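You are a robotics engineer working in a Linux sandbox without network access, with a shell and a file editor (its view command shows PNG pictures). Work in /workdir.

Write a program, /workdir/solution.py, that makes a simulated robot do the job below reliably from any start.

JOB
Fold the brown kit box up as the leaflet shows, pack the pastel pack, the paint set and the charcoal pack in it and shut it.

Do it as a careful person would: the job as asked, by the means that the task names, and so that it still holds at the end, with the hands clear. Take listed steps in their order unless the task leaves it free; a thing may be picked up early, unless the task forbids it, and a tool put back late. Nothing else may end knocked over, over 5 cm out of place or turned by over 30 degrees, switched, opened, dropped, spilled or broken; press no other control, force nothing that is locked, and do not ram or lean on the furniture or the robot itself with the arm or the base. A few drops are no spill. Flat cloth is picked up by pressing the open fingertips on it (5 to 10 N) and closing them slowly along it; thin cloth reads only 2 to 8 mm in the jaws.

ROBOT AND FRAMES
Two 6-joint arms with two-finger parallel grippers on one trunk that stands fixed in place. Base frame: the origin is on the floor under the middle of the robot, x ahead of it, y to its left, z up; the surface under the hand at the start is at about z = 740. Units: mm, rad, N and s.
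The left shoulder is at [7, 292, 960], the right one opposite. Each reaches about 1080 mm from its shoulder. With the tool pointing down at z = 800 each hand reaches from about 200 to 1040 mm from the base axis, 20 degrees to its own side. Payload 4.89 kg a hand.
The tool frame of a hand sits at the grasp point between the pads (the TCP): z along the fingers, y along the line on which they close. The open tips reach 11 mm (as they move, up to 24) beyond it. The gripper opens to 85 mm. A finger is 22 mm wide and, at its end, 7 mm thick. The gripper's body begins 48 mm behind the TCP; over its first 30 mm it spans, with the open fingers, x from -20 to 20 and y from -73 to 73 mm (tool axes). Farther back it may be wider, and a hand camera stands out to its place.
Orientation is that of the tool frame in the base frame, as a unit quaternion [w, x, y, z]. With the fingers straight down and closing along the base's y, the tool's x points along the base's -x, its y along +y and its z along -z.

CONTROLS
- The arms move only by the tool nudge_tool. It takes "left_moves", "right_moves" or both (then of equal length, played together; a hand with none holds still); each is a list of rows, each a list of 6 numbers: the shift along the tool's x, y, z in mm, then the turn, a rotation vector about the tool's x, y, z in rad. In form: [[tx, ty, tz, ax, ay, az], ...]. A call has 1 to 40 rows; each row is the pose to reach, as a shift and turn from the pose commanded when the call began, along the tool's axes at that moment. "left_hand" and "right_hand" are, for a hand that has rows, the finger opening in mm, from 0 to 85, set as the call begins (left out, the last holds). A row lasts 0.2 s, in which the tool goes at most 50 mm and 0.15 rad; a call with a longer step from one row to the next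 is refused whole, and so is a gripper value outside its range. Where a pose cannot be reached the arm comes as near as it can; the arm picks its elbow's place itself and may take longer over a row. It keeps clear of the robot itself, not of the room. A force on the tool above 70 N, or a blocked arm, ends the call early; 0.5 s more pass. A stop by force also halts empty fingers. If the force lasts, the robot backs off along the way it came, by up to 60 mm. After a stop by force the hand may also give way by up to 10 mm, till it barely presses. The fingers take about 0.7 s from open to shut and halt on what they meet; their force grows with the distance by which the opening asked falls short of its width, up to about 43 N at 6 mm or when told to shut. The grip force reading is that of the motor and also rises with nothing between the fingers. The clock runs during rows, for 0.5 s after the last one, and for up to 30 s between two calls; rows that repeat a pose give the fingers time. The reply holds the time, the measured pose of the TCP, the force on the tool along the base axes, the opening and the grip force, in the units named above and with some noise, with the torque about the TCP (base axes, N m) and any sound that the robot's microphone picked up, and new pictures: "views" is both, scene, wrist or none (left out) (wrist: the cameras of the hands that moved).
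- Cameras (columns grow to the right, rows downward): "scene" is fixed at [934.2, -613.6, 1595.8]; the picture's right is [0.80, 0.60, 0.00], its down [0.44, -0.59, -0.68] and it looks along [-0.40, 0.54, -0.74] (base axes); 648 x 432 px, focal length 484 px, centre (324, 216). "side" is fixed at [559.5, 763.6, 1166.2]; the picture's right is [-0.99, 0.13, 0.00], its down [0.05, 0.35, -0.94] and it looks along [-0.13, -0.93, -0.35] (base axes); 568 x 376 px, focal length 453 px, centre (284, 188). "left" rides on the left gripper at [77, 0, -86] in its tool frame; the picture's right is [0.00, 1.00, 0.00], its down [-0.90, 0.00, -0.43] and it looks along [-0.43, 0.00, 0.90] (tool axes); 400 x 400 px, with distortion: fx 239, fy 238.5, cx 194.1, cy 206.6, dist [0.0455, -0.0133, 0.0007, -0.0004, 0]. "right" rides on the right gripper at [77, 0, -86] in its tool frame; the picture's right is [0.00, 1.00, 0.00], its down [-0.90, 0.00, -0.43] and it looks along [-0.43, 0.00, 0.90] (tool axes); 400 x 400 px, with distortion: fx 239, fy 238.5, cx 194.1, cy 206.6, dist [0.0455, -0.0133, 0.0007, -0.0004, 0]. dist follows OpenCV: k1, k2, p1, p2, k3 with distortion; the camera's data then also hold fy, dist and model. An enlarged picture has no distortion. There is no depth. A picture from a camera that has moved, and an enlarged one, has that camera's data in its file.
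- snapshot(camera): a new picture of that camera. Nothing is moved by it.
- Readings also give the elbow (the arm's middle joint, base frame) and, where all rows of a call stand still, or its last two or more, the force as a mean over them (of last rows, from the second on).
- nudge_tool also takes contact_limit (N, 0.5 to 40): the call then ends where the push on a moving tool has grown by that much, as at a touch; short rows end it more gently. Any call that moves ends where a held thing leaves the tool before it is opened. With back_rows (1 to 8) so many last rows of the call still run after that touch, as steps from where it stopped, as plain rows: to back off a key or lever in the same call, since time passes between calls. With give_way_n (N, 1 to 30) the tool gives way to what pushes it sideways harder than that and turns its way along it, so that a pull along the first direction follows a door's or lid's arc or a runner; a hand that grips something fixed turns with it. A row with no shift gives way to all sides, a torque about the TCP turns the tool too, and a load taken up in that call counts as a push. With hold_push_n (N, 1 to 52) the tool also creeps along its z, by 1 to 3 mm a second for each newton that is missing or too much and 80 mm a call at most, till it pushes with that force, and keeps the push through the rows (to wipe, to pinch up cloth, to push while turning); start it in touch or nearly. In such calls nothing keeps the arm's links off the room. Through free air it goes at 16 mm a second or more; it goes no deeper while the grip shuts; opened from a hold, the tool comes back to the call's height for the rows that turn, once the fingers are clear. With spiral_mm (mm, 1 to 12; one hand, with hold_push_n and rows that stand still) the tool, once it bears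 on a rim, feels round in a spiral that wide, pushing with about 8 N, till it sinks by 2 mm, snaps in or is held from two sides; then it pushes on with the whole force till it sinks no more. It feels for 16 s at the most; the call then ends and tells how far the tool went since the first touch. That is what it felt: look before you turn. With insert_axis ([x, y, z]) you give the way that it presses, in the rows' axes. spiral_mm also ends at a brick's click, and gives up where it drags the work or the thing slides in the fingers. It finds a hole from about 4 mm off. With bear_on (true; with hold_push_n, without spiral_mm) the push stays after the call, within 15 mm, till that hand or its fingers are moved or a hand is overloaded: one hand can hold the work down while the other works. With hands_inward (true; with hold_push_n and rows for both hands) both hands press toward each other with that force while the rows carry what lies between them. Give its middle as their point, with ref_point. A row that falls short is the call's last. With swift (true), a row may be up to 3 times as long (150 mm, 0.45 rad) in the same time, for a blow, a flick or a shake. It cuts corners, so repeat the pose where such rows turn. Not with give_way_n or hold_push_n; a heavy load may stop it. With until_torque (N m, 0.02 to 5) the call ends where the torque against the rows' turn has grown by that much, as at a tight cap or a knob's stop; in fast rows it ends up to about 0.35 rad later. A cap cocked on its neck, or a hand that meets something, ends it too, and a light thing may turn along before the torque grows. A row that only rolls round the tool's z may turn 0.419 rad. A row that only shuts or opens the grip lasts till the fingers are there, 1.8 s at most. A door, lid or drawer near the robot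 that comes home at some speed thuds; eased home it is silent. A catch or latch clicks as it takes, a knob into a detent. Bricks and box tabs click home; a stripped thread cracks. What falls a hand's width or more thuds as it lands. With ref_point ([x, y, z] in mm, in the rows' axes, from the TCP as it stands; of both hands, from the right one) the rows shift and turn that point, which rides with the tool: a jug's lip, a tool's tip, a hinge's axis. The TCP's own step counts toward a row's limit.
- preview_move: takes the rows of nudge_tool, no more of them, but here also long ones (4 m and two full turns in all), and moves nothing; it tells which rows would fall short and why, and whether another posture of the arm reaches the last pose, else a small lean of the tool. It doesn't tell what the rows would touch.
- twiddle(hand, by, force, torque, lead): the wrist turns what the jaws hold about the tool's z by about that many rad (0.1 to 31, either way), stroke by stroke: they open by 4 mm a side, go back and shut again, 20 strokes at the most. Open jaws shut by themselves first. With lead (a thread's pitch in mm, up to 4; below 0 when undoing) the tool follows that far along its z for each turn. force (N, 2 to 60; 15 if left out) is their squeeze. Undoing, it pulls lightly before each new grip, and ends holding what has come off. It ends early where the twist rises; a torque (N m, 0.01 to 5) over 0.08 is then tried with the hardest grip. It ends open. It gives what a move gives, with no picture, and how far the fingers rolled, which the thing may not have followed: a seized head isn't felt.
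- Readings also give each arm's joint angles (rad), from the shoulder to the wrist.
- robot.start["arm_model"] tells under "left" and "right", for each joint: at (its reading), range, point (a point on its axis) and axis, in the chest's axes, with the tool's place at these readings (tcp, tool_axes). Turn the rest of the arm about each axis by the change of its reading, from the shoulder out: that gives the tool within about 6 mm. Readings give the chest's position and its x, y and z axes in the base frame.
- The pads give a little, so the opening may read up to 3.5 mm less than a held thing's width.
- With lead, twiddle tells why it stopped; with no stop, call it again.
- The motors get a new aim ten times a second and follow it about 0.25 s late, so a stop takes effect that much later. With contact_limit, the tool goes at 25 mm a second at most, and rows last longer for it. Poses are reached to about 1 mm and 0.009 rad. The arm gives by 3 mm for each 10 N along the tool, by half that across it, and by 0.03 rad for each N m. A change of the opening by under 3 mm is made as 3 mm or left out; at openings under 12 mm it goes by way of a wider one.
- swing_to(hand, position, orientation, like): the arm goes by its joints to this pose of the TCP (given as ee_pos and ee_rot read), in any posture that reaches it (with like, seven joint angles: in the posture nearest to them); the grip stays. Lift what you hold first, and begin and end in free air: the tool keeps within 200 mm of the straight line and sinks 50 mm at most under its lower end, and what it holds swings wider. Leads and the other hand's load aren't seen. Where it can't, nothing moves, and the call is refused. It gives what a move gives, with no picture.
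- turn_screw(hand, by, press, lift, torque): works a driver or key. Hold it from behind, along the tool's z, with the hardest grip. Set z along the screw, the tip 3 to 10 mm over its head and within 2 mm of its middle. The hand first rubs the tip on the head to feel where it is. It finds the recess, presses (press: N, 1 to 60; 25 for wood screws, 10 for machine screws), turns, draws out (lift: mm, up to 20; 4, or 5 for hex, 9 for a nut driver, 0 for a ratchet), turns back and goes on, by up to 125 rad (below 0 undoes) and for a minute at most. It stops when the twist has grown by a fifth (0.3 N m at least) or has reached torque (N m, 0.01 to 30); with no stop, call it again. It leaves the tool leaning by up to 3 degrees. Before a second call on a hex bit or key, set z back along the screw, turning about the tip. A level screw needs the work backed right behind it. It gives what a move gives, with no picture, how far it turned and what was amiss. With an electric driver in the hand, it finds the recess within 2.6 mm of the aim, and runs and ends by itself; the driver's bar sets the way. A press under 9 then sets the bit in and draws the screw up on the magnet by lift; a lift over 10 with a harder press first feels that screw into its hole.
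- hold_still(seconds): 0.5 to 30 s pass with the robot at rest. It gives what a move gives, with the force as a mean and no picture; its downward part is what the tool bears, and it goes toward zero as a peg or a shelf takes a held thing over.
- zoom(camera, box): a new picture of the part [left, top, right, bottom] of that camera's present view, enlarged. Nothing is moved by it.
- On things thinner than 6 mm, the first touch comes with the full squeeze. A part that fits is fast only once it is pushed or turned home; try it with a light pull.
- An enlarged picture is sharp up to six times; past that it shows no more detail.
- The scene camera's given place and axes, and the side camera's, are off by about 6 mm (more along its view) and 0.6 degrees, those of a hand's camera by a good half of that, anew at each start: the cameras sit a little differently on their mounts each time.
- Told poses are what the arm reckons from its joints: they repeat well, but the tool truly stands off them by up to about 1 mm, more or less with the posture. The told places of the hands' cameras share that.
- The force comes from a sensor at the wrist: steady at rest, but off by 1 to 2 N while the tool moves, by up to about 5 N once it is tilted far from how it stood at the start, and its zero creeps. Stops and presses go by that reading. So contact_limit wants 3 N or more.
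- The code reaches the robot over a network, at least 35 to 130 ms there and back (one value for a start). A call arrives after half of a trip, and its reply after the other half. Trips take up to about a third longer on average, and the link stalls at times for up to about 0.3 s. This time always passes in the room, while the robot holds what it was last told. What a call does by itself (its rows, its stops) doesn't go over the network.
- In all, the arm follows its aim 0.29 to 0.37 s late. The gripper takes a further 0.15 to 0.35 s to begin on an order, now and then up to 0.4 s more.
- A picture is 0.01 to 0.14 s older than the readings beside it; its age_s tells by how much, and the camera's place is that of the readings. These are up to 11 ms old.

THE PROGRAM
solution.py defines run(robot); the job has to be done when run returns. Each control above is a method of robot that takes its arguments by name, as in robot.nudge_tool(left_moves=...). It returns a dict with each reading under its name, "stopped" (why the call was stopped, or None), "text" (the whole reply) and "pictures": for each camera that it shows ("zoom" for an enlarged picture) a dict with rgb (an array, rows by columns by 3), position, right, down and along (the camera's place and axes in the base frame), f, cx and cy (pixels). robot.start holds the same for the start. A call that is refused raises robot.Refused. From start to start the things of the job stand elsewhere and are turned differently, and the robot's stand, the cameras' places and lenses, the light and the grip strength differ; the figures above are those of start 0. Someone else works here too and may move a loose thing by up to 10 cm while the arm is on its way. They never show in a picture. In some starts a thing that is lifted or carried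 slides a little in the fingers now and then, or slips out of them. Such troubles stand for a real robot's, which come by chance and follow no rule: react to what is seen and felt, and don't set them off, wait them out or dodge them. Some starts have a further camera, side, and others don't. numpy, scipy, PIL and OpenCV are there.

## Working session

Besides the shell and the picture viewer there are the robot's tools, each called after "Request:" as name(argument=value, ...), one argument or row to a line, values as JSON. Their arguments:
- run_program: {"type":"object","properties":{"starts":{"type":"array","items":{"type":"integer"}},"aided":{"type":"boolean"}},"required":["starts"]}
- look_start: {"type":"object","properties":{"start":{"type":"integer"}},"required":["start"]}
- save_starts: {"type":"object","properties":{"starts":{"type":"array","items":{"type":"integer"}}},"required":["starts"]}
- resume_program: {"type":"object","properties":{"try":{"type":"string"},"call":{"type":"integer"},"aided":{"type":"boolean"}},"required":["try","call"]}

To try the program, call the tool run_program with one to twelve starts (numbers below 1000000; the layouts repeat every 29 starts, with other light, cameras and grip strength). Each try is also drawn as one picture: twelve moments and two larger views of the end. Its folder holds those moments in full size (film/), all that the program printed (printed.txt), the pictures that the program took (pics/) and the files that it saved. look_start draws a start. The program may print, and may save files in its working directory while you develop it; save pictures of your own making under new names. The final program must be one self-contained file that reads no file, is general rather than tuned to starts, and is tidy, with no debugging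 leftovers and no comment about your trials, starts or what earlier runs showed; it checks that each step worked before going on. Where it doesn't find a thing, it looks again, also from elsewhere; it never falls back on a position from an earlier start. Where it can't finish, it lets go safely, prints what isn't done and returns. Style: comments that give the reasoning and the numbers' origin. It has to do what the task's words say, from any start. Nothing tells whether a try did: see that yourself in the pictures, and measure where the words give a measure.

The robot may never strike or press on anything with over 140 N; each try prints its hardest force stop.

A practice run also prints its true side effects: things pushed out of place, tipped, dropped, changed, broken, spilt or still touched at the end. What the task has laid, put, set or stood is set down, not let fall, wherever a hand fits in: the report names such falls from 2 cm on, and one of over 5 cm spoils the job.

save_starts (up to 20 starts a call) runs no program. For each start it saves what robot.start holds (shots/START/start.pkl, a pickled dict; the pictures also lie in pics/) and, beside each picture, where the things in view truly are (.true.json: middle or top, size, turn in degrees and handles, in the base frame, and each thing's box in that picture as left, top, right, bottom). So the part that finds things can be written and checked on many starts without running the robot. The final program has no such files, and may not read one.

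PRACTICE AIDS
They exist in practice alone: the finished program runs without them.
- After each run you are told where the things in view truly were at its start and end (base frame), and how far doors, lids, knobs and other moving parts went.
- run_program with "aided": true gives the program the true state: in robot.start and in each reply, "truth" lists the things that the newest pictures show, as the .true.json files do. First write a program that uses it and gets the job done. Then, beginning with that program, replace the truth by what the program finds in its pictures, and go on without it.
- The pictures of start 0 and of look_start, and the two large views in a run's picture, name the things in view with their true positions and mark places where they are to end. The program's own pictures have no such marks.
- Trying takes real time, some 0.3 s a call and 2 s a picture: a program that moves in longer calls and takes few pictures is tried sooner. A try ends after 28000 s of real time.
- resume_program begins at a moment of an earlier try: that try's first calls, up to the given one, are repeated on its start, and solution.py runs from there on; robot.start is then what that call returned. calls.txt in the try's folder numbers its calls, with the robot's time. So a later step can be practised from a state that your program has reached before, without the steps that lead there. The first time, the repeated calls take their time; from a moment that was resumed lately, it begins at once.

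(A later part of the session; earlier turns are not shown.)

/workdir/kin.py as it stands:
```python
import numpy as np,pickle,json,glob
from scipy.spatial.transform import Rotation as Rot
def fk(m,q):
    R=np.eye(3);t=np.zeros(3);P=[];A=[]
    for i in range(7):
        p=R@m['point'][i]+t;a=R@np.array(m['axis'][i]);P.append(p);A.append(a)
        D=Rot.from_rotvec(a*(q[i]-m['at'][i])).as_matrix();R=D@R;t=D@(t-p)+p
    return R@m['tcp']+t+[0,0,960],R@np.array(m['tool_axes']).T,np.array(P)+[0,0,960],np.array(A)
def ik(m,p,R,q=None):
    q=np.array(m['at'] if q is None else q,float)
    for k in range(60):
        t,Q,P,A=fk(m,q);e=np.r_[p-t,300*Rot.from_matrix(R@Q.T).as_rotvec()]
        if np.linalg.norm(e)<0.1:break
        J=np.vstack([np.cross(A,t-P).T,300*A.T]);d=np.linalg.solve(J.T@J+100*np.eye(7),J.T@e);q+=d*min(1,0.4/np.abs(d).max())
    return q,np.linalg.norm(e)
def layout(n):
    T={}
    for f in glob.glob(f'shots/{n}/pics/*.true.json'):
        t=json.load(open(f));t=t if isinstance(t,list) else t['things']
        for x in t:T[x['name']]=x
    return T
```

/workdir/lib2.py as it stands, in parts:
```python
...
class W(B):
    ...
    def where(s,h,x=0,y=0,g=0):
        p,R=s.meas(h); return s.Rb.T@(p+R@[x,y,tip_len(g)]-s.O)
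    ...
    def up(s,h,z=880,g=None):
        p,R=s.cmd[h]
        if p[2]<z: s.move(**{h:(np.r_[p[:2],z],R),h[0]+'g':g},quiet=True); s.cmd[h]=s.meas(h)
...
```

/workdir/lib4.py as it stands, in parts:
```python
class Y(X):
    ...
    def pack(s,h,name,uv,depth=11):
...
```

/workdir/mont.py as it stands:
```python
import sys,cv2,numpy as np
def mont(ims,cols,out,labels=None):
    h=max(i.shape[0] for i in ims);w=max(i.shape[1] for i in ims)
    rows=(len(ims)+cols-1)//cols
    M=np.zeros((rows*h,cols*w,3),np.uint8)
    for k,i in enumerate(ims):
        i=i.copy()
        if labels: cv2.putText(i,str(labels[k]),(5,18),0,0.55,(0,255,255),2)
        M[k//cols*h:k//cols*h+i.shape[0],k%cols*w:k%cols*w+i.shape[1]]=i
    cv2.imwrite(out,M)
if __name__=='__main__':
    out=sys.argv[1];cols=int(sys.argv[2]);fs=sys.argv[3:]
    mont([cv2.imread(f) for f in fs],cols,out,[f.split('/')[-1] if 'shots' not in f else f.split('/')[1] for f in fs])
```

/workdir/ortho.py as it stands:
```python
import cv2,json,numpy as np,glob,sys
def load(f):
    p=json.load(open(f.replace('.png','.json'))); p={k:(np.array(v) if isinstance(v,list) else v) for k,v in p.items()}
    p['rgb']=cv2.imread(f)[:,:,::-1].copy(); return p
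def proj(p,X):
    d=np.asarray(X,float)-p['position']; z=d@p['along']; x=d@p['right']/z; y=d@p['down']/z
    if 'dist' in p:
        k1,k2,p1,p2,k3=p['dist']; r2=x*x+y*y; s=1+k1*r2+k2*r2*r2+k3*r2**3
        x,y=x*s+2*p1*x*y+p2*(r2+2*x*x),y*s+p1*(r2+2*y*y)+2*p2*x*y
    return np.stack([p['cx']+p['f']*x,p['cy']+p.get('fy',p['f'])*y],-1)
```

View /workdir/v/a.png

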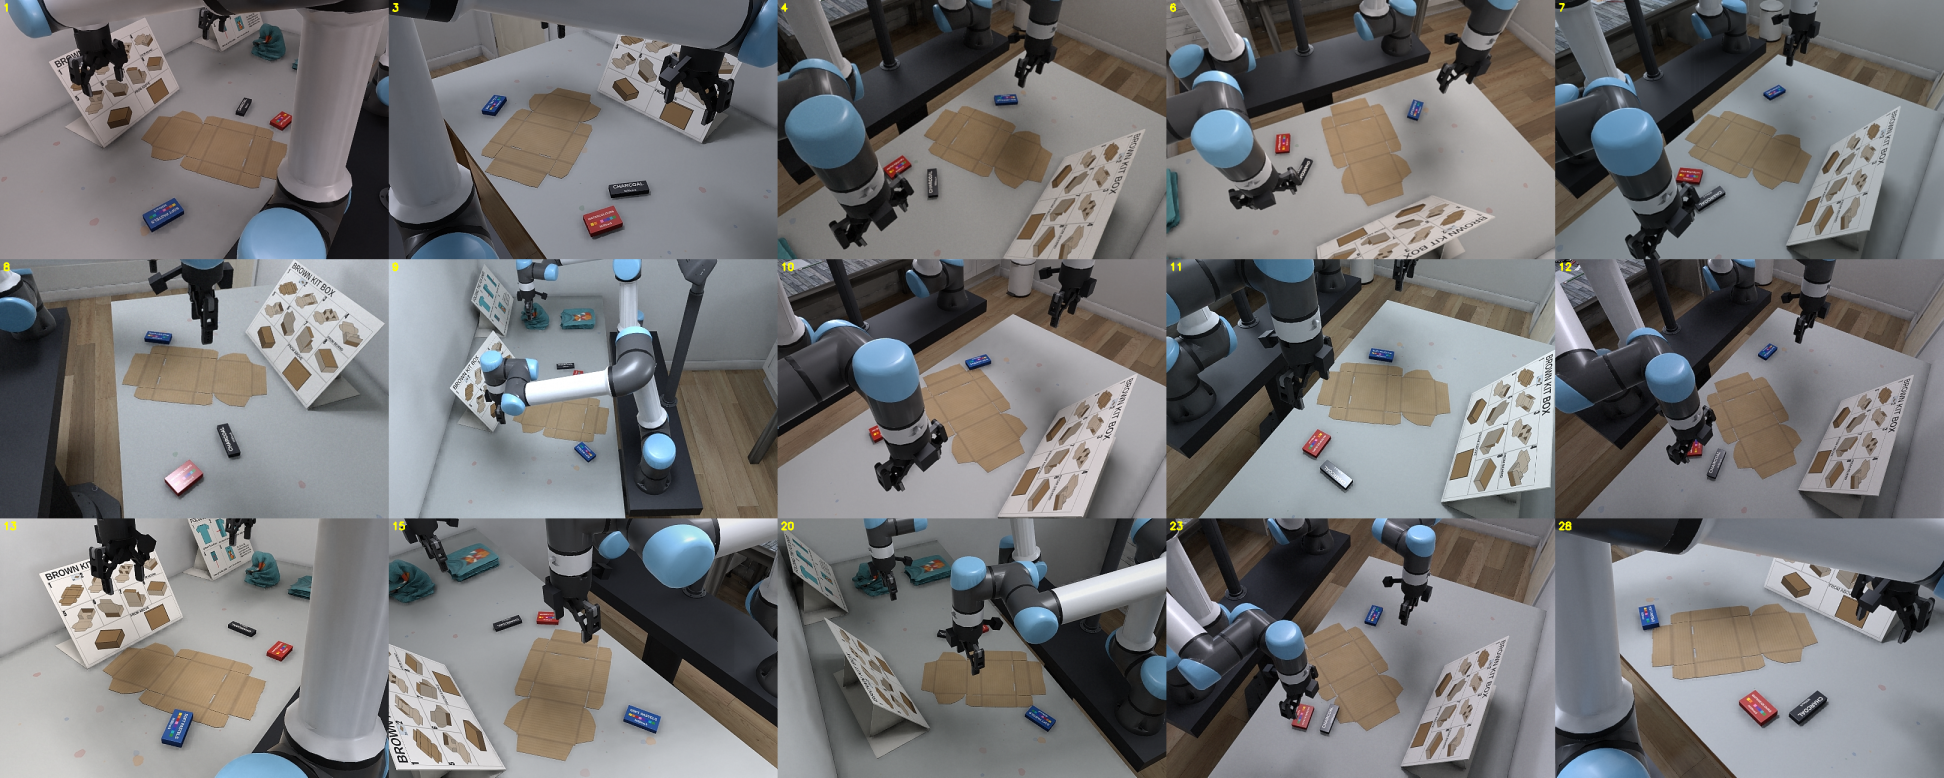

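View /workdir/v/blank_raw.png

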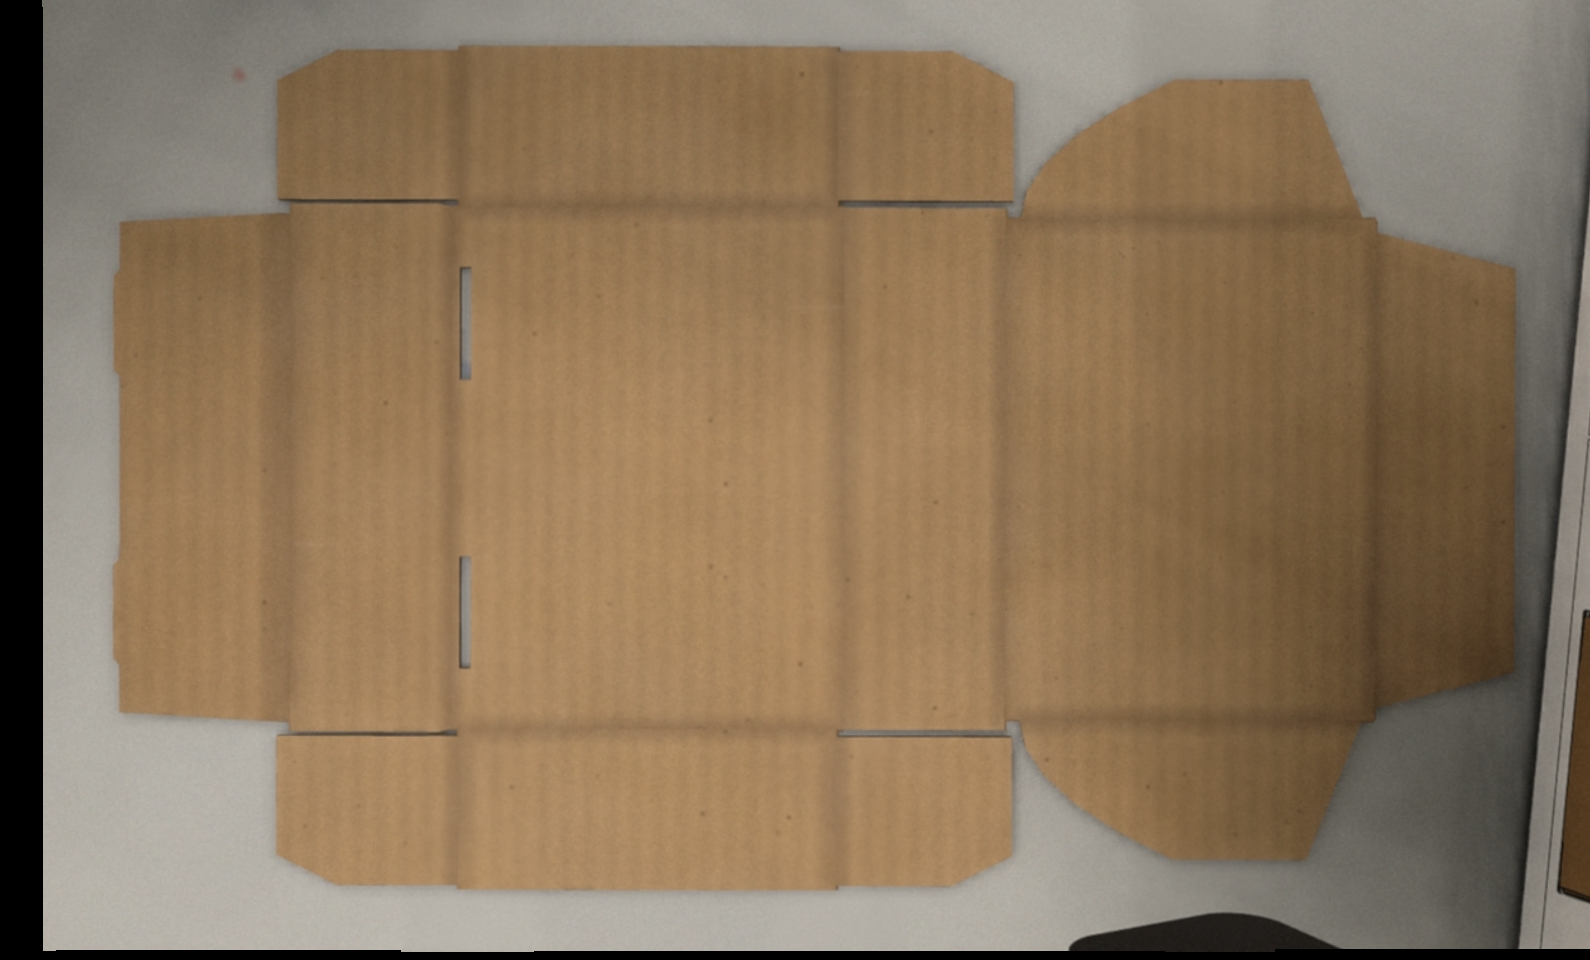

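View /workdir/runs/021_start0/grip.png

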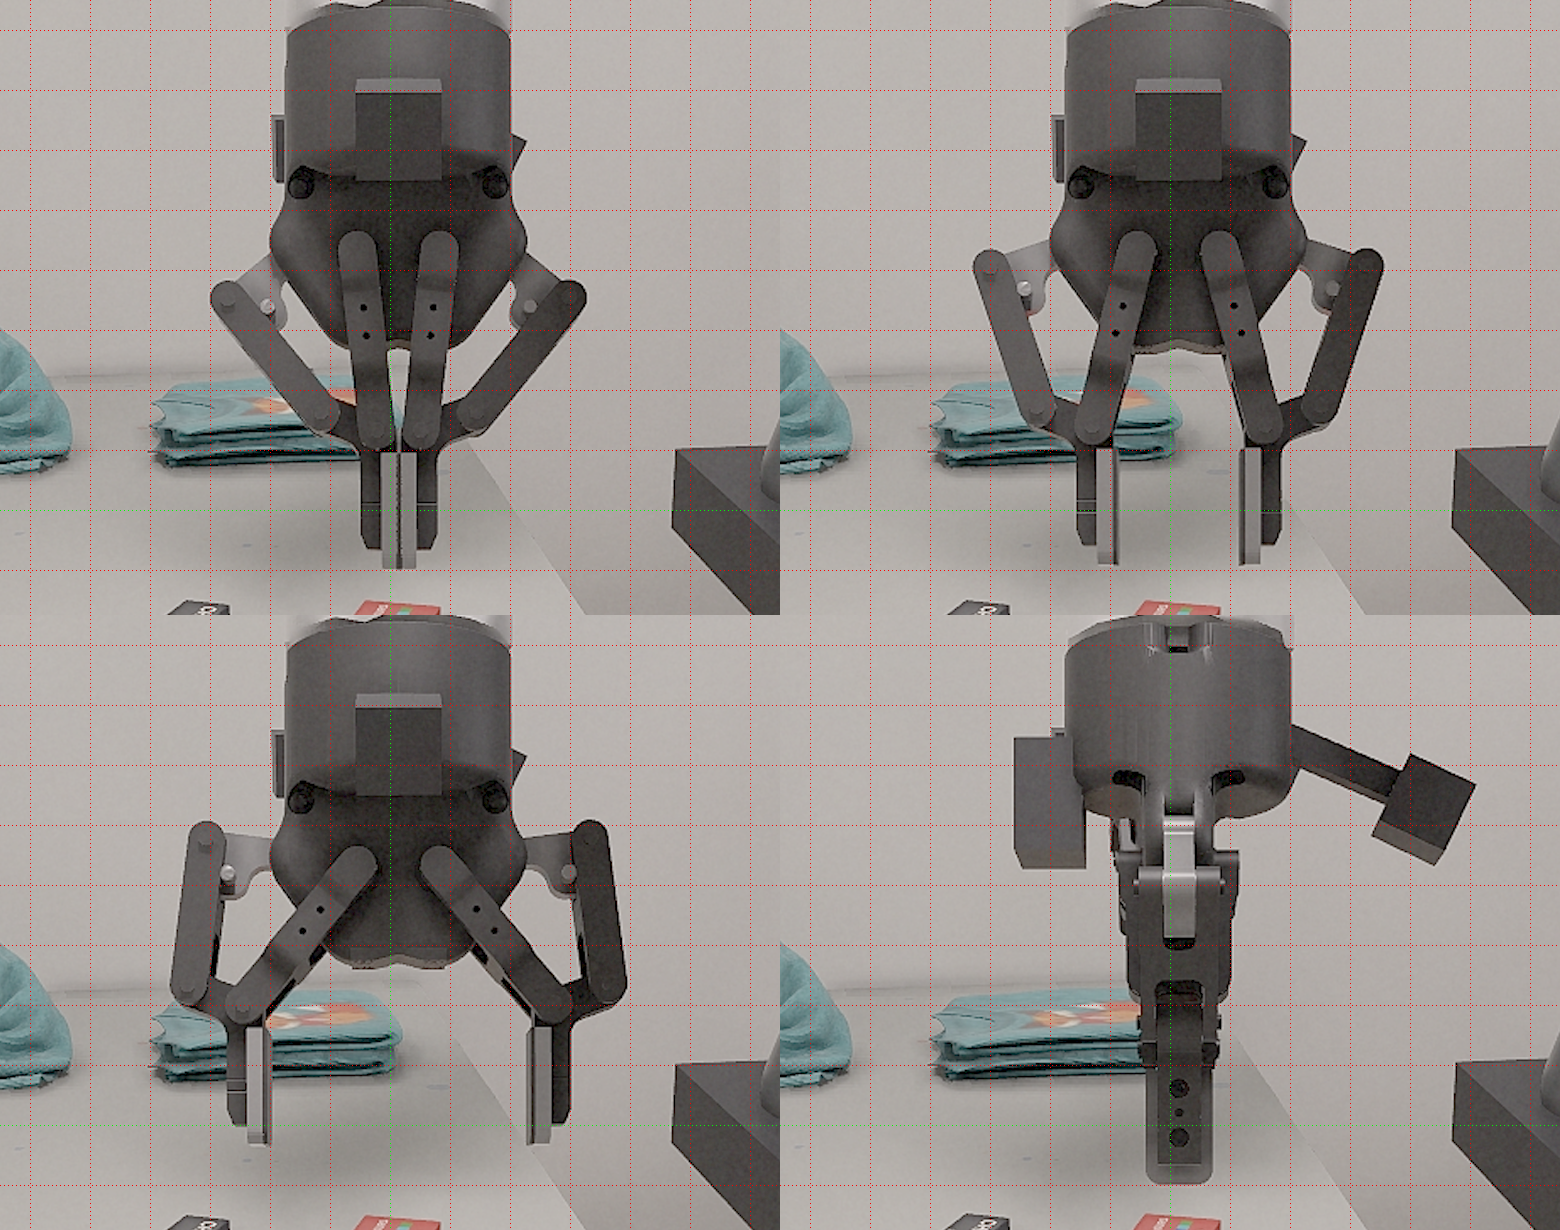

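```bash
cd /workdir && python3 -c "
import pickle
s=pickle.load(open('shots/2/start.pkl','rb'))
for k,p in s['pictures'].items(): print(k,{a:(type(b).__name__,getattr(b,'shape',b)) for a,b in p.items()})
"; ls runs/025_start2/pics | head -20; head -20 runs/025_start2/calls.txt; cat runs/025_start2/pics/062_left.json; python3 -c "
import numpy,scipy,cv2,sys;print(numpy.__version__,scipy.__version__,cv2.__version__,sys.version)"
```

```text
scene {'position': ('ndarray', (3,)), 'right': ('ndarray', (3,)), 'down': ('ndarray', (3,)), 'along': ('ndarray', (3,)), 'f': ('float', 511.0), 'cx': ('float', 324.0), 'cy': ('float', 216.0), 'age_s': ('float', 0.051), 'rgb': ('ndarray', (432, 648, 3))}
right {'position': ('ndarray', (3,)), 'right': ('ndarray', (3,)), 'down': ('ndarray', (3,)), 'along': ('ndarray', (3,)), 'f': ('float', 239.0), 'cx': ('float', 194.1), 'cy': ('float', 206.6), 'fy': ('float', 238.5), 'dist': ('ndarray', (5,)), 'model': ('str', 'radial'), 'age_s': ('float', 0.051), 'rgb': ('ndarray', (400, 400, 3))}
left {'position': ('ndarray', (3,)), 'right': ('ndarray', (3,)), 'down': ('ndarray', (3,)), 'along': ('ndarray', (3,)), 'f': ('float', 239.0), 'cx': ('float', 194.1), 'cy': ('float', 206.6), 'fy': ('float', 238.5), 'dist': ('ndarray', (5,)), 'model': ('str', 'radial'), 'age_s': ('float', 0.028), 'rgb': ('ndarray', (400, 400, 3))}
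side {'position': ('ndarray', (3,)), 'right': ('ndarray', (3,)), 'down': ('ndarray', (3,)), 'along': ('ndarray', (3,)), 'f': ('float', 516.5), 'cx': ('float', 284.0), 'cy': ('float', 188.0), 'age_s': ('float', 0.052), 'rgb': ('ndarray', (376, 568, 3))}
000_left.json
000_left.png
000_right.json
000_right.png
000_scene.json
000_scene.png
000_side.json
000_side.png
001_left.json
001_left.png
001_right.json
001_right.png
001_scene.json
001_scene.png
062_left.json
062_left.png
062_right.json
062_right.png
062_scene.json
062_scene.png
1 3.5 s nudge_tool
2 5.3 s nudge_tool
3 7.2 s nudge_tool
4 9.5 s nudge_tool
5 11.7 s nudge_tool
6 13.4 s nudge_tool
7 14.8 s nudge_tool
8 16.4 s nudge_tool
9 18.5 s nudge_tool
10 19.8 s nudge_tool
11 21.1 s nudge_tool
12 22.5 s nudge_tool
13 24.2 s nudge_tool
14 27.9 s nudge_tool
15 33.8 s nudge_tool
16 54.4 s hold_still
17 57.4 s nudge_tool
18 58.5 s nudge_tool
19 59.9 s nudge_tool
20 61.6 s nudge_tool
{"position": [404.3, 162.4, 1093.2], "right": [0.9553, 0.2954, -0.0026], "down": [0.2414, -0.7755, 0.5833], "along": [0.1703, -0.5579, -0.8123], "f": 239.0, "cx": 194.1, "cy": 206.6, "fy": 238.5, "dist": [0.0455, -0.0133, 0.0007, -0.0004, 0], "model": "radial", "age_s": 0.035}2.3.5 1.16.1 4.12.0 3.13.15 (main, Aug  5 2026, 12:25:43) [GCC 15.3.0]
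```

```bash
mkdir -p /workdir/src && cd /workdir && cat > src/a_head.py <<'EOF'
"""Fold the brown kit box, pack the three packs in it and shut it.

The box is a model of hinged panels, fitted to the hand cameras' pictures after every step.
A panel is folded by one closed fingertip that follows its arc while the other hand holds the
card down. Card springs back, so each crease is taken well past its goal, then measured, and
corrected if need be.

Lengths are mm, angles degrees, forces N. The box frame has its origin on the table under the
middle of the box's floor, u toward the lid, v to the left of that, z up.
"""
import re

import cv2
import numpy as np
from scipy.optimize import least_squares
from scipy.spatial.transform import Rotation

TABLE = 740.0
UP = np.array([0.0, 0.0, 1.0])
HANDS = ("left", "right")
SIGN = {"left": 1, "right": -1}
OTHER = {"left": "right", "right": "left"}


class Setback(Exception):
    """A move did not go as planned: lift the hands, look again and try anew."""


class Unfinished(Exception):
    """The job cannot be taken any further."""


def sin(a):
    return np.sin(np.radians(a))


def cos(a):
    return np.cos(np.radians(a))


def heading(a):
    """The level unit vector at angle a from the first axis."""
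    return np.array([cos(a), sin(a), 0.0])


def rising(a):
    """The unit vector that rises at angle a from the first axis."""
    return np.array([cos(a), 0.0, sin(a)])


def turn(axis, a):
    """The rotation matrix about a unit axis."""
    x, y, z = axis
    k = np.array([[0, -z, y], [z, 0, -x], [-y, x, 0]])
    return np.eye(3) + sin(a) * k + (1 - cos(a)) * k @ k


def wrap(a, period=360.0):
    return (a + period / 2) % period - period / 2


def unit(vectors):
    return vectors / np.maximum(np.linalg.norm(vectors, axis=-1, keepdims=True), 1e-9)


def ramp(x, zero, one):
    return np.clip((x - zero) / (one - zero), 0, 1)


# ------------------------------------------------------------------------------ the things

# The kit's die cut, measured on a rectified picture of the flat blank.
CARD = 1.6                                  # thickness; the creases lie at half of it
SIDE_V, SIDE_LEN = 86.0, 53.3               # a side's crease, and its height
EAR_U = 62.4                                # the ears' creases on the sides
FRONT_U, BACK_U, WALL = -64.7, 64.6, 53.0   # front and back wall: creases and height
TOP_U, INNER_U, INNER_END = -117.7, -122.4, -174.5
LID_U, LID_LEN = BACK_U + WALL, 122.0
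FLAP_U, FLAP_LEN = LID_U + LID_LEN, 46.0
WING_V, WING_LEN = 82.6, 45.9
RIM = WALL + CARD                           # top of the folded walls


def mirrored(half):
    return half + [(u, -v) for u, v in reversed(half)]


def box_panels():
    """name: (parent, a point of its crease, the heading in which it leaves it, outline)."""
    panels = {
        "floor": (None, None, None, mirrored([(FRONT_U, SIDE_V), (BACK_U, SIDE_V)])),
        "front": ("floor", (FRONT_U, 0), 180, mirrored([(TOP_U, SIDE_V), (FRONT_U, SIDE_V)])),
        "top": ("front", (TOP_U, 0), 180, mirrored([(INNER_U, 84), (TOP_U, 84)])),
        # The outline takes in a third of the 2 mm tabs, their share of that edge.
        "inner": ("top", (INNER_U, 0), 180, mirrored([(INNER_END - 0.7, 81), (INNER_U, 84)])),
        "back": ("floor", (BACK_U, 0), 0, mirrored([(BACK_U, SIDE_V), (LID_U, SIDE_V)])),
        "lid": ("back", (LID_U, 0), 0, mirrored([(LID_U, WING_V), (FLAP_U, WING_V)])),
        "flap": ("lid", (FLAP_U, 0), 0, mirrored([(FLAP_U, 78.5), (FLAP_U + FLAP_LEN, 66.5)])),
    }
    rim, wing = SIDE_V + SIDE_LEN, WING_V + WING_LEN
    for hand, s in SIGN.items():
        def on_side(outline):
            return [(u, s * v) for u, v in outline]
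        panels[f"{hand} side"] = ("floor", (0, s * SIDE_V), 90 * s, on_side(
            [(-EAR_U, SIDE_V), (-EAR_U, rim), (EAR_U, rim), (EAR_U, SIDE_V)]))
        for end, e, tip in (("front", -1, -122.5), ("back", 1, 120.5)):
            panels[f"{hand} {end} ear"] = (f"{hand} side", (e * EAR_U, 0), 90 - 90 * e, on_side(
                [(e * EAR_U, 87.5), (e * EAR_U, 137.7), (tip - 20 * e, 137.7), (tip, 128), (tip, 87.5)]))
        panels[f"{hand} wing"] = ("lid", (0, s * WING_V), 90 * s, on_side(
            [(123, WING_V), (126.5, 95), (139, 109), (155, 120), (172.5, wing), (217, wing), (235, WING_V)]))
    return panels


def pack_panels(length, width):
    """A pack is a top with four sides that hang from it."""
    a, b = length / 2, width / 2
    return {"top": (None, None, None, mirrored([(-a, b), (a, b)]))}


class Thing:
    """Flat convex panels on hinges. state holds x, y, yaw and the angle of each hinge."""

    def __init__(self, name, panels, level, thickness):
        self.name, self.panels, self.level, self.thickness = name, panels, level, thickness
        self.state = dict.fromkeys(["x", "y", "yaw"] + list(panels)[1:], 0.0)
        most = max(len(p[3]) for p in panels.values())
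        corners, samples = [], []
        for i, (*_, outline) in enumerate(panels.values()):
            ring = np.array([(u, v, 0.0) for u, v in outline])
            corners.append(ring[np.minimum(np.arange(most), len(ring) - 1)])
            for a, b in zip(ring, np.roll(ring, -1, 0)):
                length = np.linalg.norm(b - a)
                along = (b - a) / length
                out = np.cross(along, UP)
                out *= np.sign(out @ (a - ring.mean(0)))
                n = int(length / 5)
                samples += [np.r_[i, a + (b - a) * (k + 0.5) / n, along, out] for k in range(n)]
        samples = np.array(samples)
        self.corners = np.array(corners)
        self.owner = samples[:, 0].astype(int)
        self.points, self.along, self.out = np.split(samples[:, 1:], 3, axis=1)

    def __getitem__(self, key):
        return self.state[key]

    def frames(self, state):
        """Rotation and shift from the flat layout to the base frame, for each panel."""
        found = {}
        for name, (parent, crease, leaves, _) in self.panels.items():
            if parent is None:
                found[name] = turn(UP, state["yaw"]), np.array([state["x"], state["y"], TABLE + self.level])
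            else:
                rot, shift = found[parent]
                bent, pivot = rot @ turn(heading(leaves - 90), state[name]), np.array([*crease, 0.0])
                found[name] = bent, shift + rot @ pivot - bent @ pivot
        return tuple(map(np.array, zip(*found.values())))

    def outlines(self, state=None):
        rot, shift = self.frames(state or self.state)
        return np.einsum("fij,fkj->fki", rot, self.corners) + shift[:, None]

    def to_base(self, points):
        return np.asarray(points, float) @ turn(UP, self["yaw"]).T + [self["x"], self["y"], TABLE]

    def to_own(self, points):
        return (np.asarray(points, float) - [self["x"], self["y"], TABLE]) @ turn(UP, self["yaw"])


class Pack(Thing):
    """A top with four sides that hang from it."""

    def __init__(self, name, length, width, height):
        a, b, h = length / 2, width / 2, height
        panels = {"top": (None, None, None, mirrored([(-a, b), (a, b)]))}
        for s in (1, -1):
            panels[f"end {s}"] = ("top", (s * a, 0), 90 - 90 * s, mirrored([(s * a, b), (s * (a + h), b)]))
            panels[f"side {s}"] = ("top", (0, s * b), 90 * s,
                                   [(-a, s * b), (-a, s * (b + h)), (a, s * (b + h)), (a, s * b)])
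        # It lies on the table or on the card: half way between the two is within 1 mm of either.
        super().__init__(name, panels, height + CARD / 2, 0.0)
        self.state.update(dict.fromkeys(list(panels)[1:], -90.0))
        self.length, self.width, self.height = length, width, height


EOF
python3 - <<'EOF'
import re
s=open('/workdir/src/a_head.py').read()
a=s.index('def pack_panels'); b=s.index('class Thing')
open('/workdir/src/a_head.py','w').write(s[:a]+s[b:])
EOF
cat > src/b_vision.py <<'EOF'
# ---------------------------------------------------------------------------------- vision

class View:
    """One picture, with how much each pixel looks like the table, the card and each pack."""

    def __init__(self, camera, data, gap=85.0):
        self.camera, self.data = camera, data
        self.told = np.array(data["position"], float), np.array([data[k] for k in ("right", "down", "along")], float)
        self.mount(np.zeros(6))
        rgb = cv2.GaussianBlur(data["rgb"].astype(np.float32), (0, 0), 0.7) + 4
        self.size = np.array(rgb.shape[1::-1])
        self.free = np.ones(rgb.shape[:2], np.float32)
        if camera in HANDS:
            self.hide_fingers(gap)
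        # Every camera has its own colour cast, so colours count relative to the grey table's.
        self.rgb = rgb / self.table_colour(rgb)
        r, g, b = np.moveaxis(np.log(self.rgb), 2, 0)
        self.light = (r + g + b) / 3
        red, yellow = r - g, g - b
        # Card has about 0.17 of red and 0.26 of yellow, more where it stands in shade.
        card = ramp(red + yellow, 0.10, 0.32) * ramp(red - yellow, 0.25, 0.10) * ramp(self.light, -2.1, -1.8)
        grey = ramp(np.hypot(red, yellow), 0.16, 0.08)
        dark = ramp(self.light, -0.55, -0.85) * ramp(np.hypot(red, yellow), 0.30, 0.18)
        self.table = grey * ramp(self.light, -0.85, -0.55) * self.free
        r, g, b = np.moveaxis(self.rgb, 2, 0)
        # For each thing: a likeness from 0 to 1, and a tone that mixes linearly across its edges.
        self.likeness, self.tone = {}, {}
        for name, likeness, tone in (("box", card, r - b),
                                     ("pastel pack", ramp(-red - yellow, 0.15, 0.45), b - r),
                                     ("paint set", ramp(red - yellow, 0.15, 0.40) * (red > 0.15), r - g),
                                     ("charcoal pack", dark, -g)):
            self.likeness[name], self.tone[name] = (likeness * self.free).astype(np.float32), tone

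    def mount(self, error):
        """Correct the told pose by a shift (mm) and a turn (degrees) in the camera's own axes."""
        place, axes = self.told
        self.place = place + error[:3] @ axes
        self.axes = Rotation.from_rotvec(error[3:], degrees=True).as_matrix() @ axes

    def pixels(self, points):
        d = self.data
        x, y, z = np.moveaxis((points - self.place) @ self.axes.T, -1, 0)
        z = np.maximum(z, 1.0)
        x, y = np.clip(x / z, -1.6, 1.6), np.clip(y / z, -1.6, 1.6)
        k1, k2, p1, p2, k3 = d.get("dist", np.zeros(5))
        r2 = x * x + y * y
        gain = 1 + r2 * (k1 + r2 * (k2 + r2 * k3))
        x, y = (x * gain + 2 * p1 * x * y + p2 * (r2 + 2 * x * x),
                y * gain + 2 * p2 * x * y + p1 * (r2 + 2 * y * y))
        return np.stack([d["cx"] + d["f"] * x, d["cy"] + d.get("fy", d["f"]) * y], -1)

    @staticmethod
    def read(image, pixels):
        """The image at these pixels (a 2-D array of them); zero outside the picture."""
        return cv2.remap(image, pixels.astype(np.float32), None, cv2.INTER_LINEAR, borderValue=0)

    def hide_fingers(self, gap):
        """Blank out the hand's own fingers: the pad's outline in the picture, and all below it."""
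        for s in (1, -1):
            tip, root = 200 + s * 1.95 * gap / 2, 200 + s * 2.7 * gap / 2
            outline = [(tip - 9 * s, 230), (tip + 24 * s, 230), (root + 50 * s, 275), (200 + 210 * s, 285),
                       (200 + 210 * s, 400), (200, 400), (200, 372), (root - 12 * s, 372), (tip - 9 * s, 300)]
            cv2.fillPoly(self.free, [np.int32(outline)], 0)

    def table_colour(self, rgb):
        """The commonest of the greyer, lighter colours over the part of the table in reach."""
        grid = np.stack(np.meshgrid(np.arange(240, 760, 6.0), np.arange(-480, 400, 6.0), TABLE), -1)[:, :, 0]
        pixels = self.pixels(grid)
        colours = self.read(rgb, pixels)[self.read(self.free, pixels) > 0.99]
        if len(colours) < 200:
            colours = rgb.reshape(-1, 3)
        colours = colours[colours.sum(1) > 0.55 * np.percentile(colours.sum(1), 85)]
        warmth = np.log(colours[:, 0] / colours[:, 2])
        return np.median(colours[np.abs(warmth - np.percentile(warmth, 25)) < 0.08], axis=0)


class Edges:
    """The edge points of a thing that one view should show, and what lies just beyond them."""

    ASIDE = 2.0     # pixels from an edge at which its two sides are read, clear of the blur

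    def __init__(self, thing, state, view):
        self.thing, self.view = thing, view
        rot, shift = thing.frames(state)
        own = thing.owner
        points, along, out = (np.einsum("nij,nj->ni", rot[own], a) for a in (thing.points, thing.along, thing.out))
        points += shift[own]
        across = unit(np.cross(along, points - view.place))
        across *= np.sign(np.sum(across * out, 1))[:, None]
        normals = rot[:, :, 2]
        # Of the card's two faces, the one that stands out farther makes the edge.
        face = np.sign(np.sum(across * normals[own], 1))[:, None] * thing.thickness / 2
        points += face * normals[own]
        depth = np.linalg.norm(points - view.place, axis=1)
        aside = across * (depth * self.ASIDE / view.data["f"])[:, None]

        corners = np.einsum("fij,fkj->fki", rot, thing.corners) + shift[:, None] - view.place
        walls = np.cross(corners, np.roll(corners, -1, 1))

        def first_hit(targets):
            rays = unit(targets - view.place)
            sides = np.einsum("fkj,nj->nfk", walls, rays, optimize=True)
            with np.errstate(divide="ignore", invalid="ignore"):
                reach = np.sum(corners[:, 0] * normals, 1) / (rays @ normals.T)
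            reach[~((sides.min(2) >= 0) | (sides.max(2) <= 0)) | ~(reach > 0)] = np.inf
            return reach.argmin(1), reach.min(1)

        (inside, near), (beyond, far) = first_hit(points - aside), first_hit(points + aside)
        outline = np.isinf(far)
        bent = np.abs(np.sum(normals[own] * normals[beyond], 1)) < cos(25)
        keep = (inside == own) & np.isfinite(near) & (outline | (far > depth - 4) & (bent | (far > depth + 8)))
        sides = view.pixels(np.stack([points - aside, points + aside], 1))
        keep &= (view.read(view.free, sides) > 0.99).all(1)
        self.owner, self.outline = own[keep], outline[keep]
        self.flat = (thing.points + face * UP)[keep]
        self.sides = sides[keep]

    def evidence(self):
        """For each point, from -1 to 1, whether the picture has this edge there."""
        if not len(self.owner):
            return np.zeros(0)
        view = self.view
        mine, table, light = (view.read(image, self.sides).T for image in
                              (view.likeness[self.thing.name], view.table, view.light))
        # Something that is neither table nor the thing may hide it, and counts for nothing.
        against_table = mine[0] * (1 - mine[1]) - 0.5 * (table[0] + mine[1])
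        # Within the outline, panels that face different ways differ in light by 20 % or more.
        step = ramp(np.abs(light[0] - light[1]), 0.03, 0.25)
        within = 0.7 * (step - 0.3) * mine[0] * mine[1] - 0.5 * (table[0] + table[1])
        return np.where(self.outline, against_table, within)

    def locate(self, span):
        """Search span pixels to either side of each point for its edge, to a fraction of a pixel."""
        view, name = self.view, self.thing.name
        self.weight = np.zeros(len(self.owner))
        self.found = self.sides.mean(1)
        self.normal = unit(self.sides[:, 1] - self.sides[:, 0])
        if not len(self.owner):
            return self
        steps = np.arange(-span - 2, span + 2.1, 0.5)
        line = self.found[:, None] + steps[:, None] * self.normal[:, None]
        tone, light, mine, free = (view.read(image, line) for image in
                                   (view.tone[name], view.light, view.likeness[name], view.free))
        slope = np.where(self.outline[:, None], tone[:, 2:-6] - tone[:, 6:-2], np.abs(light[:, 2:-6] - light[:, 6:-2]))
        fits = mine[:, :-8] * np.where(self.outline[:, None], 1 - mine[:, 8:], mine[:, 8:]) * (free[:, 8:] > 0.99)
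        k = np.clip((slope * (fits > 0.4)).argmax(1), 1, slope.shape[1] - 2)
        rows = np.arange(len(k))
        before, peak, after = (slope[rows, k + i] for i in (-1, 0, 1))
        offset = steps[k + 4] + 0.25 * np.clip((after - before) / np.maximum(2 * peak - before - after, 1e-6), -2, 2)
        self.found = self.found + offset[:, None] * self.normal
        good = (fits[rows, k] > 0.4) & (peak >= np.maximum(before, after)) & (self.outline | (peak > 0.08))
        # An edge within the outline is doubled by the card's cut face, so it is trusted less.
        self.weight = good * np.where(self.outline, 1.0, 0.5)
        return self

    def misfit(self, frames):
        rot, shift = frames
        points = np.einsum("nij,nj->ni", rot[self.owner], self.flat) + shift[self.owner]
        return self.weight * np.sum((self.view.pixels(points) - self.found) * self.normal, 1)


POSE = ["x", "y", "yaw"]


def support(thing, views, state=None):
    return np.concatenate([Edges(thing, state or thing.state, view).evidence() for view in views])


def agreement(thing, views):
    """The mean evidence for the thing's outline: about 0.8 where it fits, below 0 where not."""
    edges = [Edges(thing, thing.state, view) for view in views]
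    votes = np.concatenate([e.evidence()[e.outline] for e in edges])
    return votes.sum() / (len(votes) + 10)


def scan(thing, views, hinge, angles):
    """Set a hinge to the angle for which the pictures hold the most evidence."""
    scores = [support(thing, views, {**thing.state, hinge: a}).sum() for a in angles]
    thing.state[hinge] = float(angles[int(np.argmax(scores))])


def refine(thing, views, free, mounts=None, spans=(5, 3, 2)):
    """Fit the free parts of the state to the edges; with mounts, fit the cameras' errors too."""
    cameras = sorted({view.camera for view in views}) if mounts is not None else []
    # The cameras' errors are told to be about 3.5 mm and 0.35 degrees; the rest is loosely held.
    spread = np.r_[[5.0] * len(free), np.tile([3.0] * 3 + [0.35] * 3, len(cameras))]
    values = np.concatenate([[thing[k] for k in free]] + [mounts[c] for c in cameras])
    prior = np.r_[values[:len(free)], np.zeros(6 * len(cameras))]

    def assume(values):
        thing.state.update(zip(free, map(float, values)))
        for camera, error in zip(cameras, values[len(free):].reshape(-1, 6)):
            mounts[camera] = error.copy()
            for view in views:
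                if view.camera == camera:
                    view.mount(error)

    def misfits(values):
        assume(values)
        frames = thing.frames(thing.state)
        return np.concatenate([e.misfit(frames) for e in edges] + [(values - prior) / spread])

    for span in spans:
        edges = [Edges(thing, thing.state, view).locate(span) for view in views]
        values = least_squares(misfits, values, loss="soft_l1", f_scale=0.4, x_scale=spread, max_nfev=12).x
        assume(values)


def search(thing, views, middle, reach, yaws):
    """Put the thing where, within reach of middle, its silhouette fits the pictures best.

    Each picture is laid on the level of the thing's first panel and the silhouette is slid
    over it: the thing's colour should fill it, and be missing from a rim around it.
    """
    cell = 4.0 if thing.name == "box" else 2.0
    level = TABLE + thing.level
    size = np.linalg.norm(thing.to_own(thing.outlines())[..., :2], axis=-1).max()
    half, moves = int(1.25 * size / cell) + 8, int(reach / cell)
    axis = np.arange(-half - moves, half + moves + 1) * cell
    grid = np.stack(np.meshgrid(middle[0] + axis, middle[1] + axis, level), -1)[:, :, 0]
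    maps = []
    for view in views:
        pixels = view.pixels(grid)
        mine = cv2.morphologyEx(view.read(view.likeness[thing.name], pixels), cv2.MORPH_CLOSE, np.ones((5, 5)))
        maps.append(mine - 0.5 * (1 - mine) * view.read(view.free, pixels))
    best = -np.inf
    for yaw in yaws:
        outlines = thing.outlines({**thing.state, "x": middle[0], "y": middle[1], "yaw": yaw})
        total = 0
        for view, seen in zip(views, maps):
            rays = outlines - view.place
            shadow = view.place + rays * (level - view.place[2]) / np.minimum(rays[..., 2:], -1.0)
            shape = np.zeros((2 * half + 1,) * 2, np.uint8)
            for outline in shadow:
                cv2.fillConvexPoly(shape, np.int32(16 * ((outline[:, :2] - middle) / cell + half)), 1, shift=4)
            rim = cv2.dilate(shape, np.ones((11, 11))) - cv2.dilate(shape, np.ones((3, 3)))
            template = shape / max(shape.sum(), 1) - 0.7 * rim / max(rim.sum(), 1)
            total = total + cv2.matchTemplate(seen, template.astype(np.float32), cv2.TM_CCORR)
        _, score, _, (col, row) = cv2.minMaxLoc(total)
        if score > best:
            best, pose = score, (middle[0] + (col - moves) * cell, middle[1] + (row - moves) * cell, yaw)
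    thing.state.update(zip(POSE, map(float, pose)))
    return best


EOF
cat > vt.py <<'EOF'
import pickle,time,json,glob,sys
exec(open('src/a_head.py').read()); exec(open('src/b_vision.py').read())
from ortho import load
from mont import mont
from kin import layout
np.set_printoptions(precision=1,suppress=True,linewidth=160)
def newbox(): return Thing('box',box_panels(),CARD/2,CARD)
def draw(view,things,k=2):
    im=cv2.resize(view.data['rgb'][:,:,::-1],None,fx=k,fy=k,interpolation=cv2.INTER_CUBIC)
    im=np.ascontiguousarray(np.where(cv2.resize(view.free,None,fx=k,fy=k)[...,None]>0.5,im,im//2+np.uint8([40,0,0])))
    for t in things:
        e=Edges(t,t.state,view); ev=e.evidence()
        for p,o,s in zip(e.sides.mean(1),e.outline,ev):
            c=(0,255,0) if s>0.3 and o else (255,255,0) if s>0.1 else (0,0,255) if s<-0.1 else (255,0,255)
            cv2.circle(im,tuple(np.int32(((p+0.5)*k-0.5)*16)),14,c,-1,cv2.LINE_AA,4)
    return im
EOF
cat > t1.py <<'EOF'
from vt import *
ims=[]
for n in range(29):
    s=pickle.load(open(f'shots/{n}/start.pkl','rb')); T=layout(n)['brown kit box']
    t0=time.process_time()
    V=[View(k,p) for k,p in s['pictures'].items()]
    b=newbox(); sc=search(b,V,(480,0),300,np.arange(-180,180,5.0))
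    print(n,round(sc,2),np.array([b['x']-T['centre'][0],b['y']-T['centre'][1],wrap(b['yaw']-T['yaw']-90)]),[round(agreement(b,[v]),2) for v in V],round(time.process_time()-t0,1))
    if n<6: ims+=[draw(v,[b],1) for v in V if v.camera in HANDS]
mont(ims,4,'v/a.png')
EOF
python3 t1.py
```

```text
0 3.68 [ 0. -4.  0.] [np.float32(0.38), np.float32(-0.25), np.float32(0.41), np.float32(0.23)] 0.9
1 3.19 [0. 0. 1.] [np.float32(0.53), np.float32(0.38), np.float32(0.25), np.float32(0.6)] 0.9
2 3.49 [  3. -12.   3.] [np.float32(0.48), np.float32(0.03), np.float32(0.11), np.float32(0.35)] 0.9
3 3.2 [ 1. -7. -1.] [np.float32(-0.18), np.float32(-0.37), np.float32(0.18), np.float32(0.43)] 0.9
4 3.3 [-8. -1. -1.] [np.float32(0.05), np.float64(0.0), np.float32(0.07), np.float32(0.19)] 0.9
5 3.1 [3. 2. 0.] [np.float32(-0.11), np.float32(-0.11), np.float32(-0.0), np.float32(-0.13)] 0.8
6 2.8 [ 3. 10. -4.] [np.float32(-0.3), np.float32(0.2), np.float32(0.22), np.float32(0.15)] 0.9
7 3.23 [ 5. -1.  2.] [np.float32(0.4), np.float64(0.0), np.float32(0.22), np.float32(0.39)] 0.9
8 4.17 [2. 7. 0.] [np.float32(-0.38), np.float32(0.2), np.float32(0.06), np.float32(0.31)] 0.9
9 2.6 [8. 0. 0.] [np.float32(-0.09), np.float32(-0.29), np.float32(-0.06), np.float32(0.51)] 0.8
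10 3.22 [-1. -5.  2.] [np.float32(0.25), np.float32(0.58), np.float32(0.46), np.float32(0.56)] 0.8
11 3.94 [-2.  4. -1.] [np.float32(-0.29), np.float32(0.62), np.float32(0.3), np.float32(0.11)] 0.8
12 3.76 [ 2. -3. -1.] [np.float32(0.22), np.float32(-0.09), np.float32(0.11), np.float32(0.68)] 0.8
13 3.47 [ 7. -7.  2.] [np.float32(-0.12), np.float32(0.02), np.float32(0.32), np.float32(-0.07)] 0.8
14 3.17 [ 8.  3. -1.] [np.float32(0.03), np.float32(0.62), np.float32(-0.3), np.float32(-0.43)] 0.9
15 3.63 [  7. -12.   2.] [np.float32(0.4), np.float32(-0.27), np.float32(-0.19), np.float32(0.63)] 0.9
16 3.34 [-3. 12.  0.] [np.float32(0.05), np.float64(0.0), np.float32(-0.23), np.float32(0.69)] 0.9
17 3.26 [1. 3. 0.] [np.float32(0.7), np.float64(0.0), np.float32(0.43), np.float32(0.65)] 0.9
18 3.78 [ 5. -5.  1.] [np.float32(0.65), np.float32(-0.21), np.float32(0.51), np.float32(0.31)] 0.9
19 3.48 [ 2.  1. -1.] [np.float32(0.11), np.float32(-0.28), np.float32(-0.16), np.float32(0.31)] 0.8
20 3.33 [ 4. -3.  2.] [np.float32(0.26), np.float32(0.11), np.float32(0.13), np.float32(0.64)] 0.8
21 3.57 [ 6. -6.  0.] [np.float32(0.92), np.float32(0.03), np.float32(0.74), np.float32(0.68)] 0.8
22 3.2 [19. -9. -1.] [np.float32(0.13), np.float32(-0.34), np.float32(-0.42), np.float32(0.75)] 0.8
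23 3.3 [ 0.  7. -2.] [np.float32(0.18), np.float32(-0.16), np.float32(0.15), np.float32(0.36)] 0.9
24 3.6 [ 4. -7.  0.] [np.float32(0.44), np.float32(-0.08), np.float32(-0.06), np.float32(0.59)] 0.9
25 3.53 [ 0.  9. -2.] [np.float32(0.19), np.float32(0.42), np.float32(-0.05), np.float32(0.66)] 0.9
26 3.02 [13. -7. -2.] [np.float32(0.45), np.float32(-0.41), np.float32(0.07), np.float32(0.42)] 0.9
27 3.63 [-2.  7. -1.] [np.float32(-0.09), np.float32(-0.07), np.float32(-0.11), np.float32(0.85)] 0.9
28 3.51 [-6. -5.  3.] [np.float32(0.23), np.float32(0.5), np.float32(0.06), np.float32(0.0)] 0.9
```

```bash
cd /workdir && cat > t2.py <<'EOF'
from vt import *
def VW(f,gap): return View(f.split('_')[-1][:-4],load(f),gap)
R='runs/025_start2/pics/'
V=[VW(R+f,85) for f in('000_left.png','000_right.png','001_left.png','001_right.png')]
b=newbox(); search(b,V,(480,0),300,np.arange(-180,180,5.0)); M={h:np.zeros(6) for h in HANDS}
t0=time.process_time(); refine(b,V,POSE,None,(10,6)); refine(b,V,POSE,M,(5,3,2)); print(time.process_time()-t0,[round(b[k],1) for k in POSE],M,[round(agreement(b,[v]),2) for v in V])
ims=[draw(v,[b]) for v in V[2:]]
def look(fs,gaps,hinges,**st):
    V=[VW(f,g) for f,g in zip(fs,gaps)]
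    for v in V: v.mount(M[v.camera])
    b.state.update(st); t0=time.process_time()
    refine(b,V,POSE)
    for k in hinges: scan(b,V,k,np.arange(0,151,3.0))
    refine(b,V,POSE+hinges)
    print(round(time.process_time()-t0,1),{k:round(b[k],1) for k in POSE+hinges},[round(agreement(b,[v]),2) for v in V])
    return [draw(v,[b]) for v in V]
ims+=look([R+'062_left.png',R+'062_right.png'],(0,0),['left side','left front ear','left back ear'],**{'left side':80,'left front ear':80,'left back ear':80})
ims+=look([R+'142_left.png',R+'142_right.png'],(0,0),['right side','right front ear','right back ear'],**{'right side':80,'right front ear':80,'right back ear':80})
mont(ims,3,'v/a.png')
i=cv2.imread('v/a.png');cv2.imwrite('v/a.png',cv2.resize(i,None,fx=.8,fy=.8,interpolation=cv2.INTER_AREA))
EOF
python3 t2.py
```

```text
0.44311721000000004 [423.8, -108.9, 17.2] {'left': array([-0. , -3.2, -1. ,  0.4,  0.3, -0.1]), 'right': array([ 4.7, -5.1, -0.6,  0.4,  0.4, -0.2])} [np.float32(0.92), np.float32(0.85), np.float32(0.93), np.float32(0.93)]
1.4 {'x': 425.4, 'y': -109.9, 'yaw': 17.1, 'left side': 84.1, 'left front ear': 85.9, 'left back ear': 88.8} [np.float32(0.94), np.float32(0.92)]
1.4 {'x': 425.6, 'y': -110.3, 'yaw': 16.8, 'right side': 62.2, 'right front ear': 93.5, 'right back ear': 92.3} [np.float32(0.83), np.float32(0.88)]
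```

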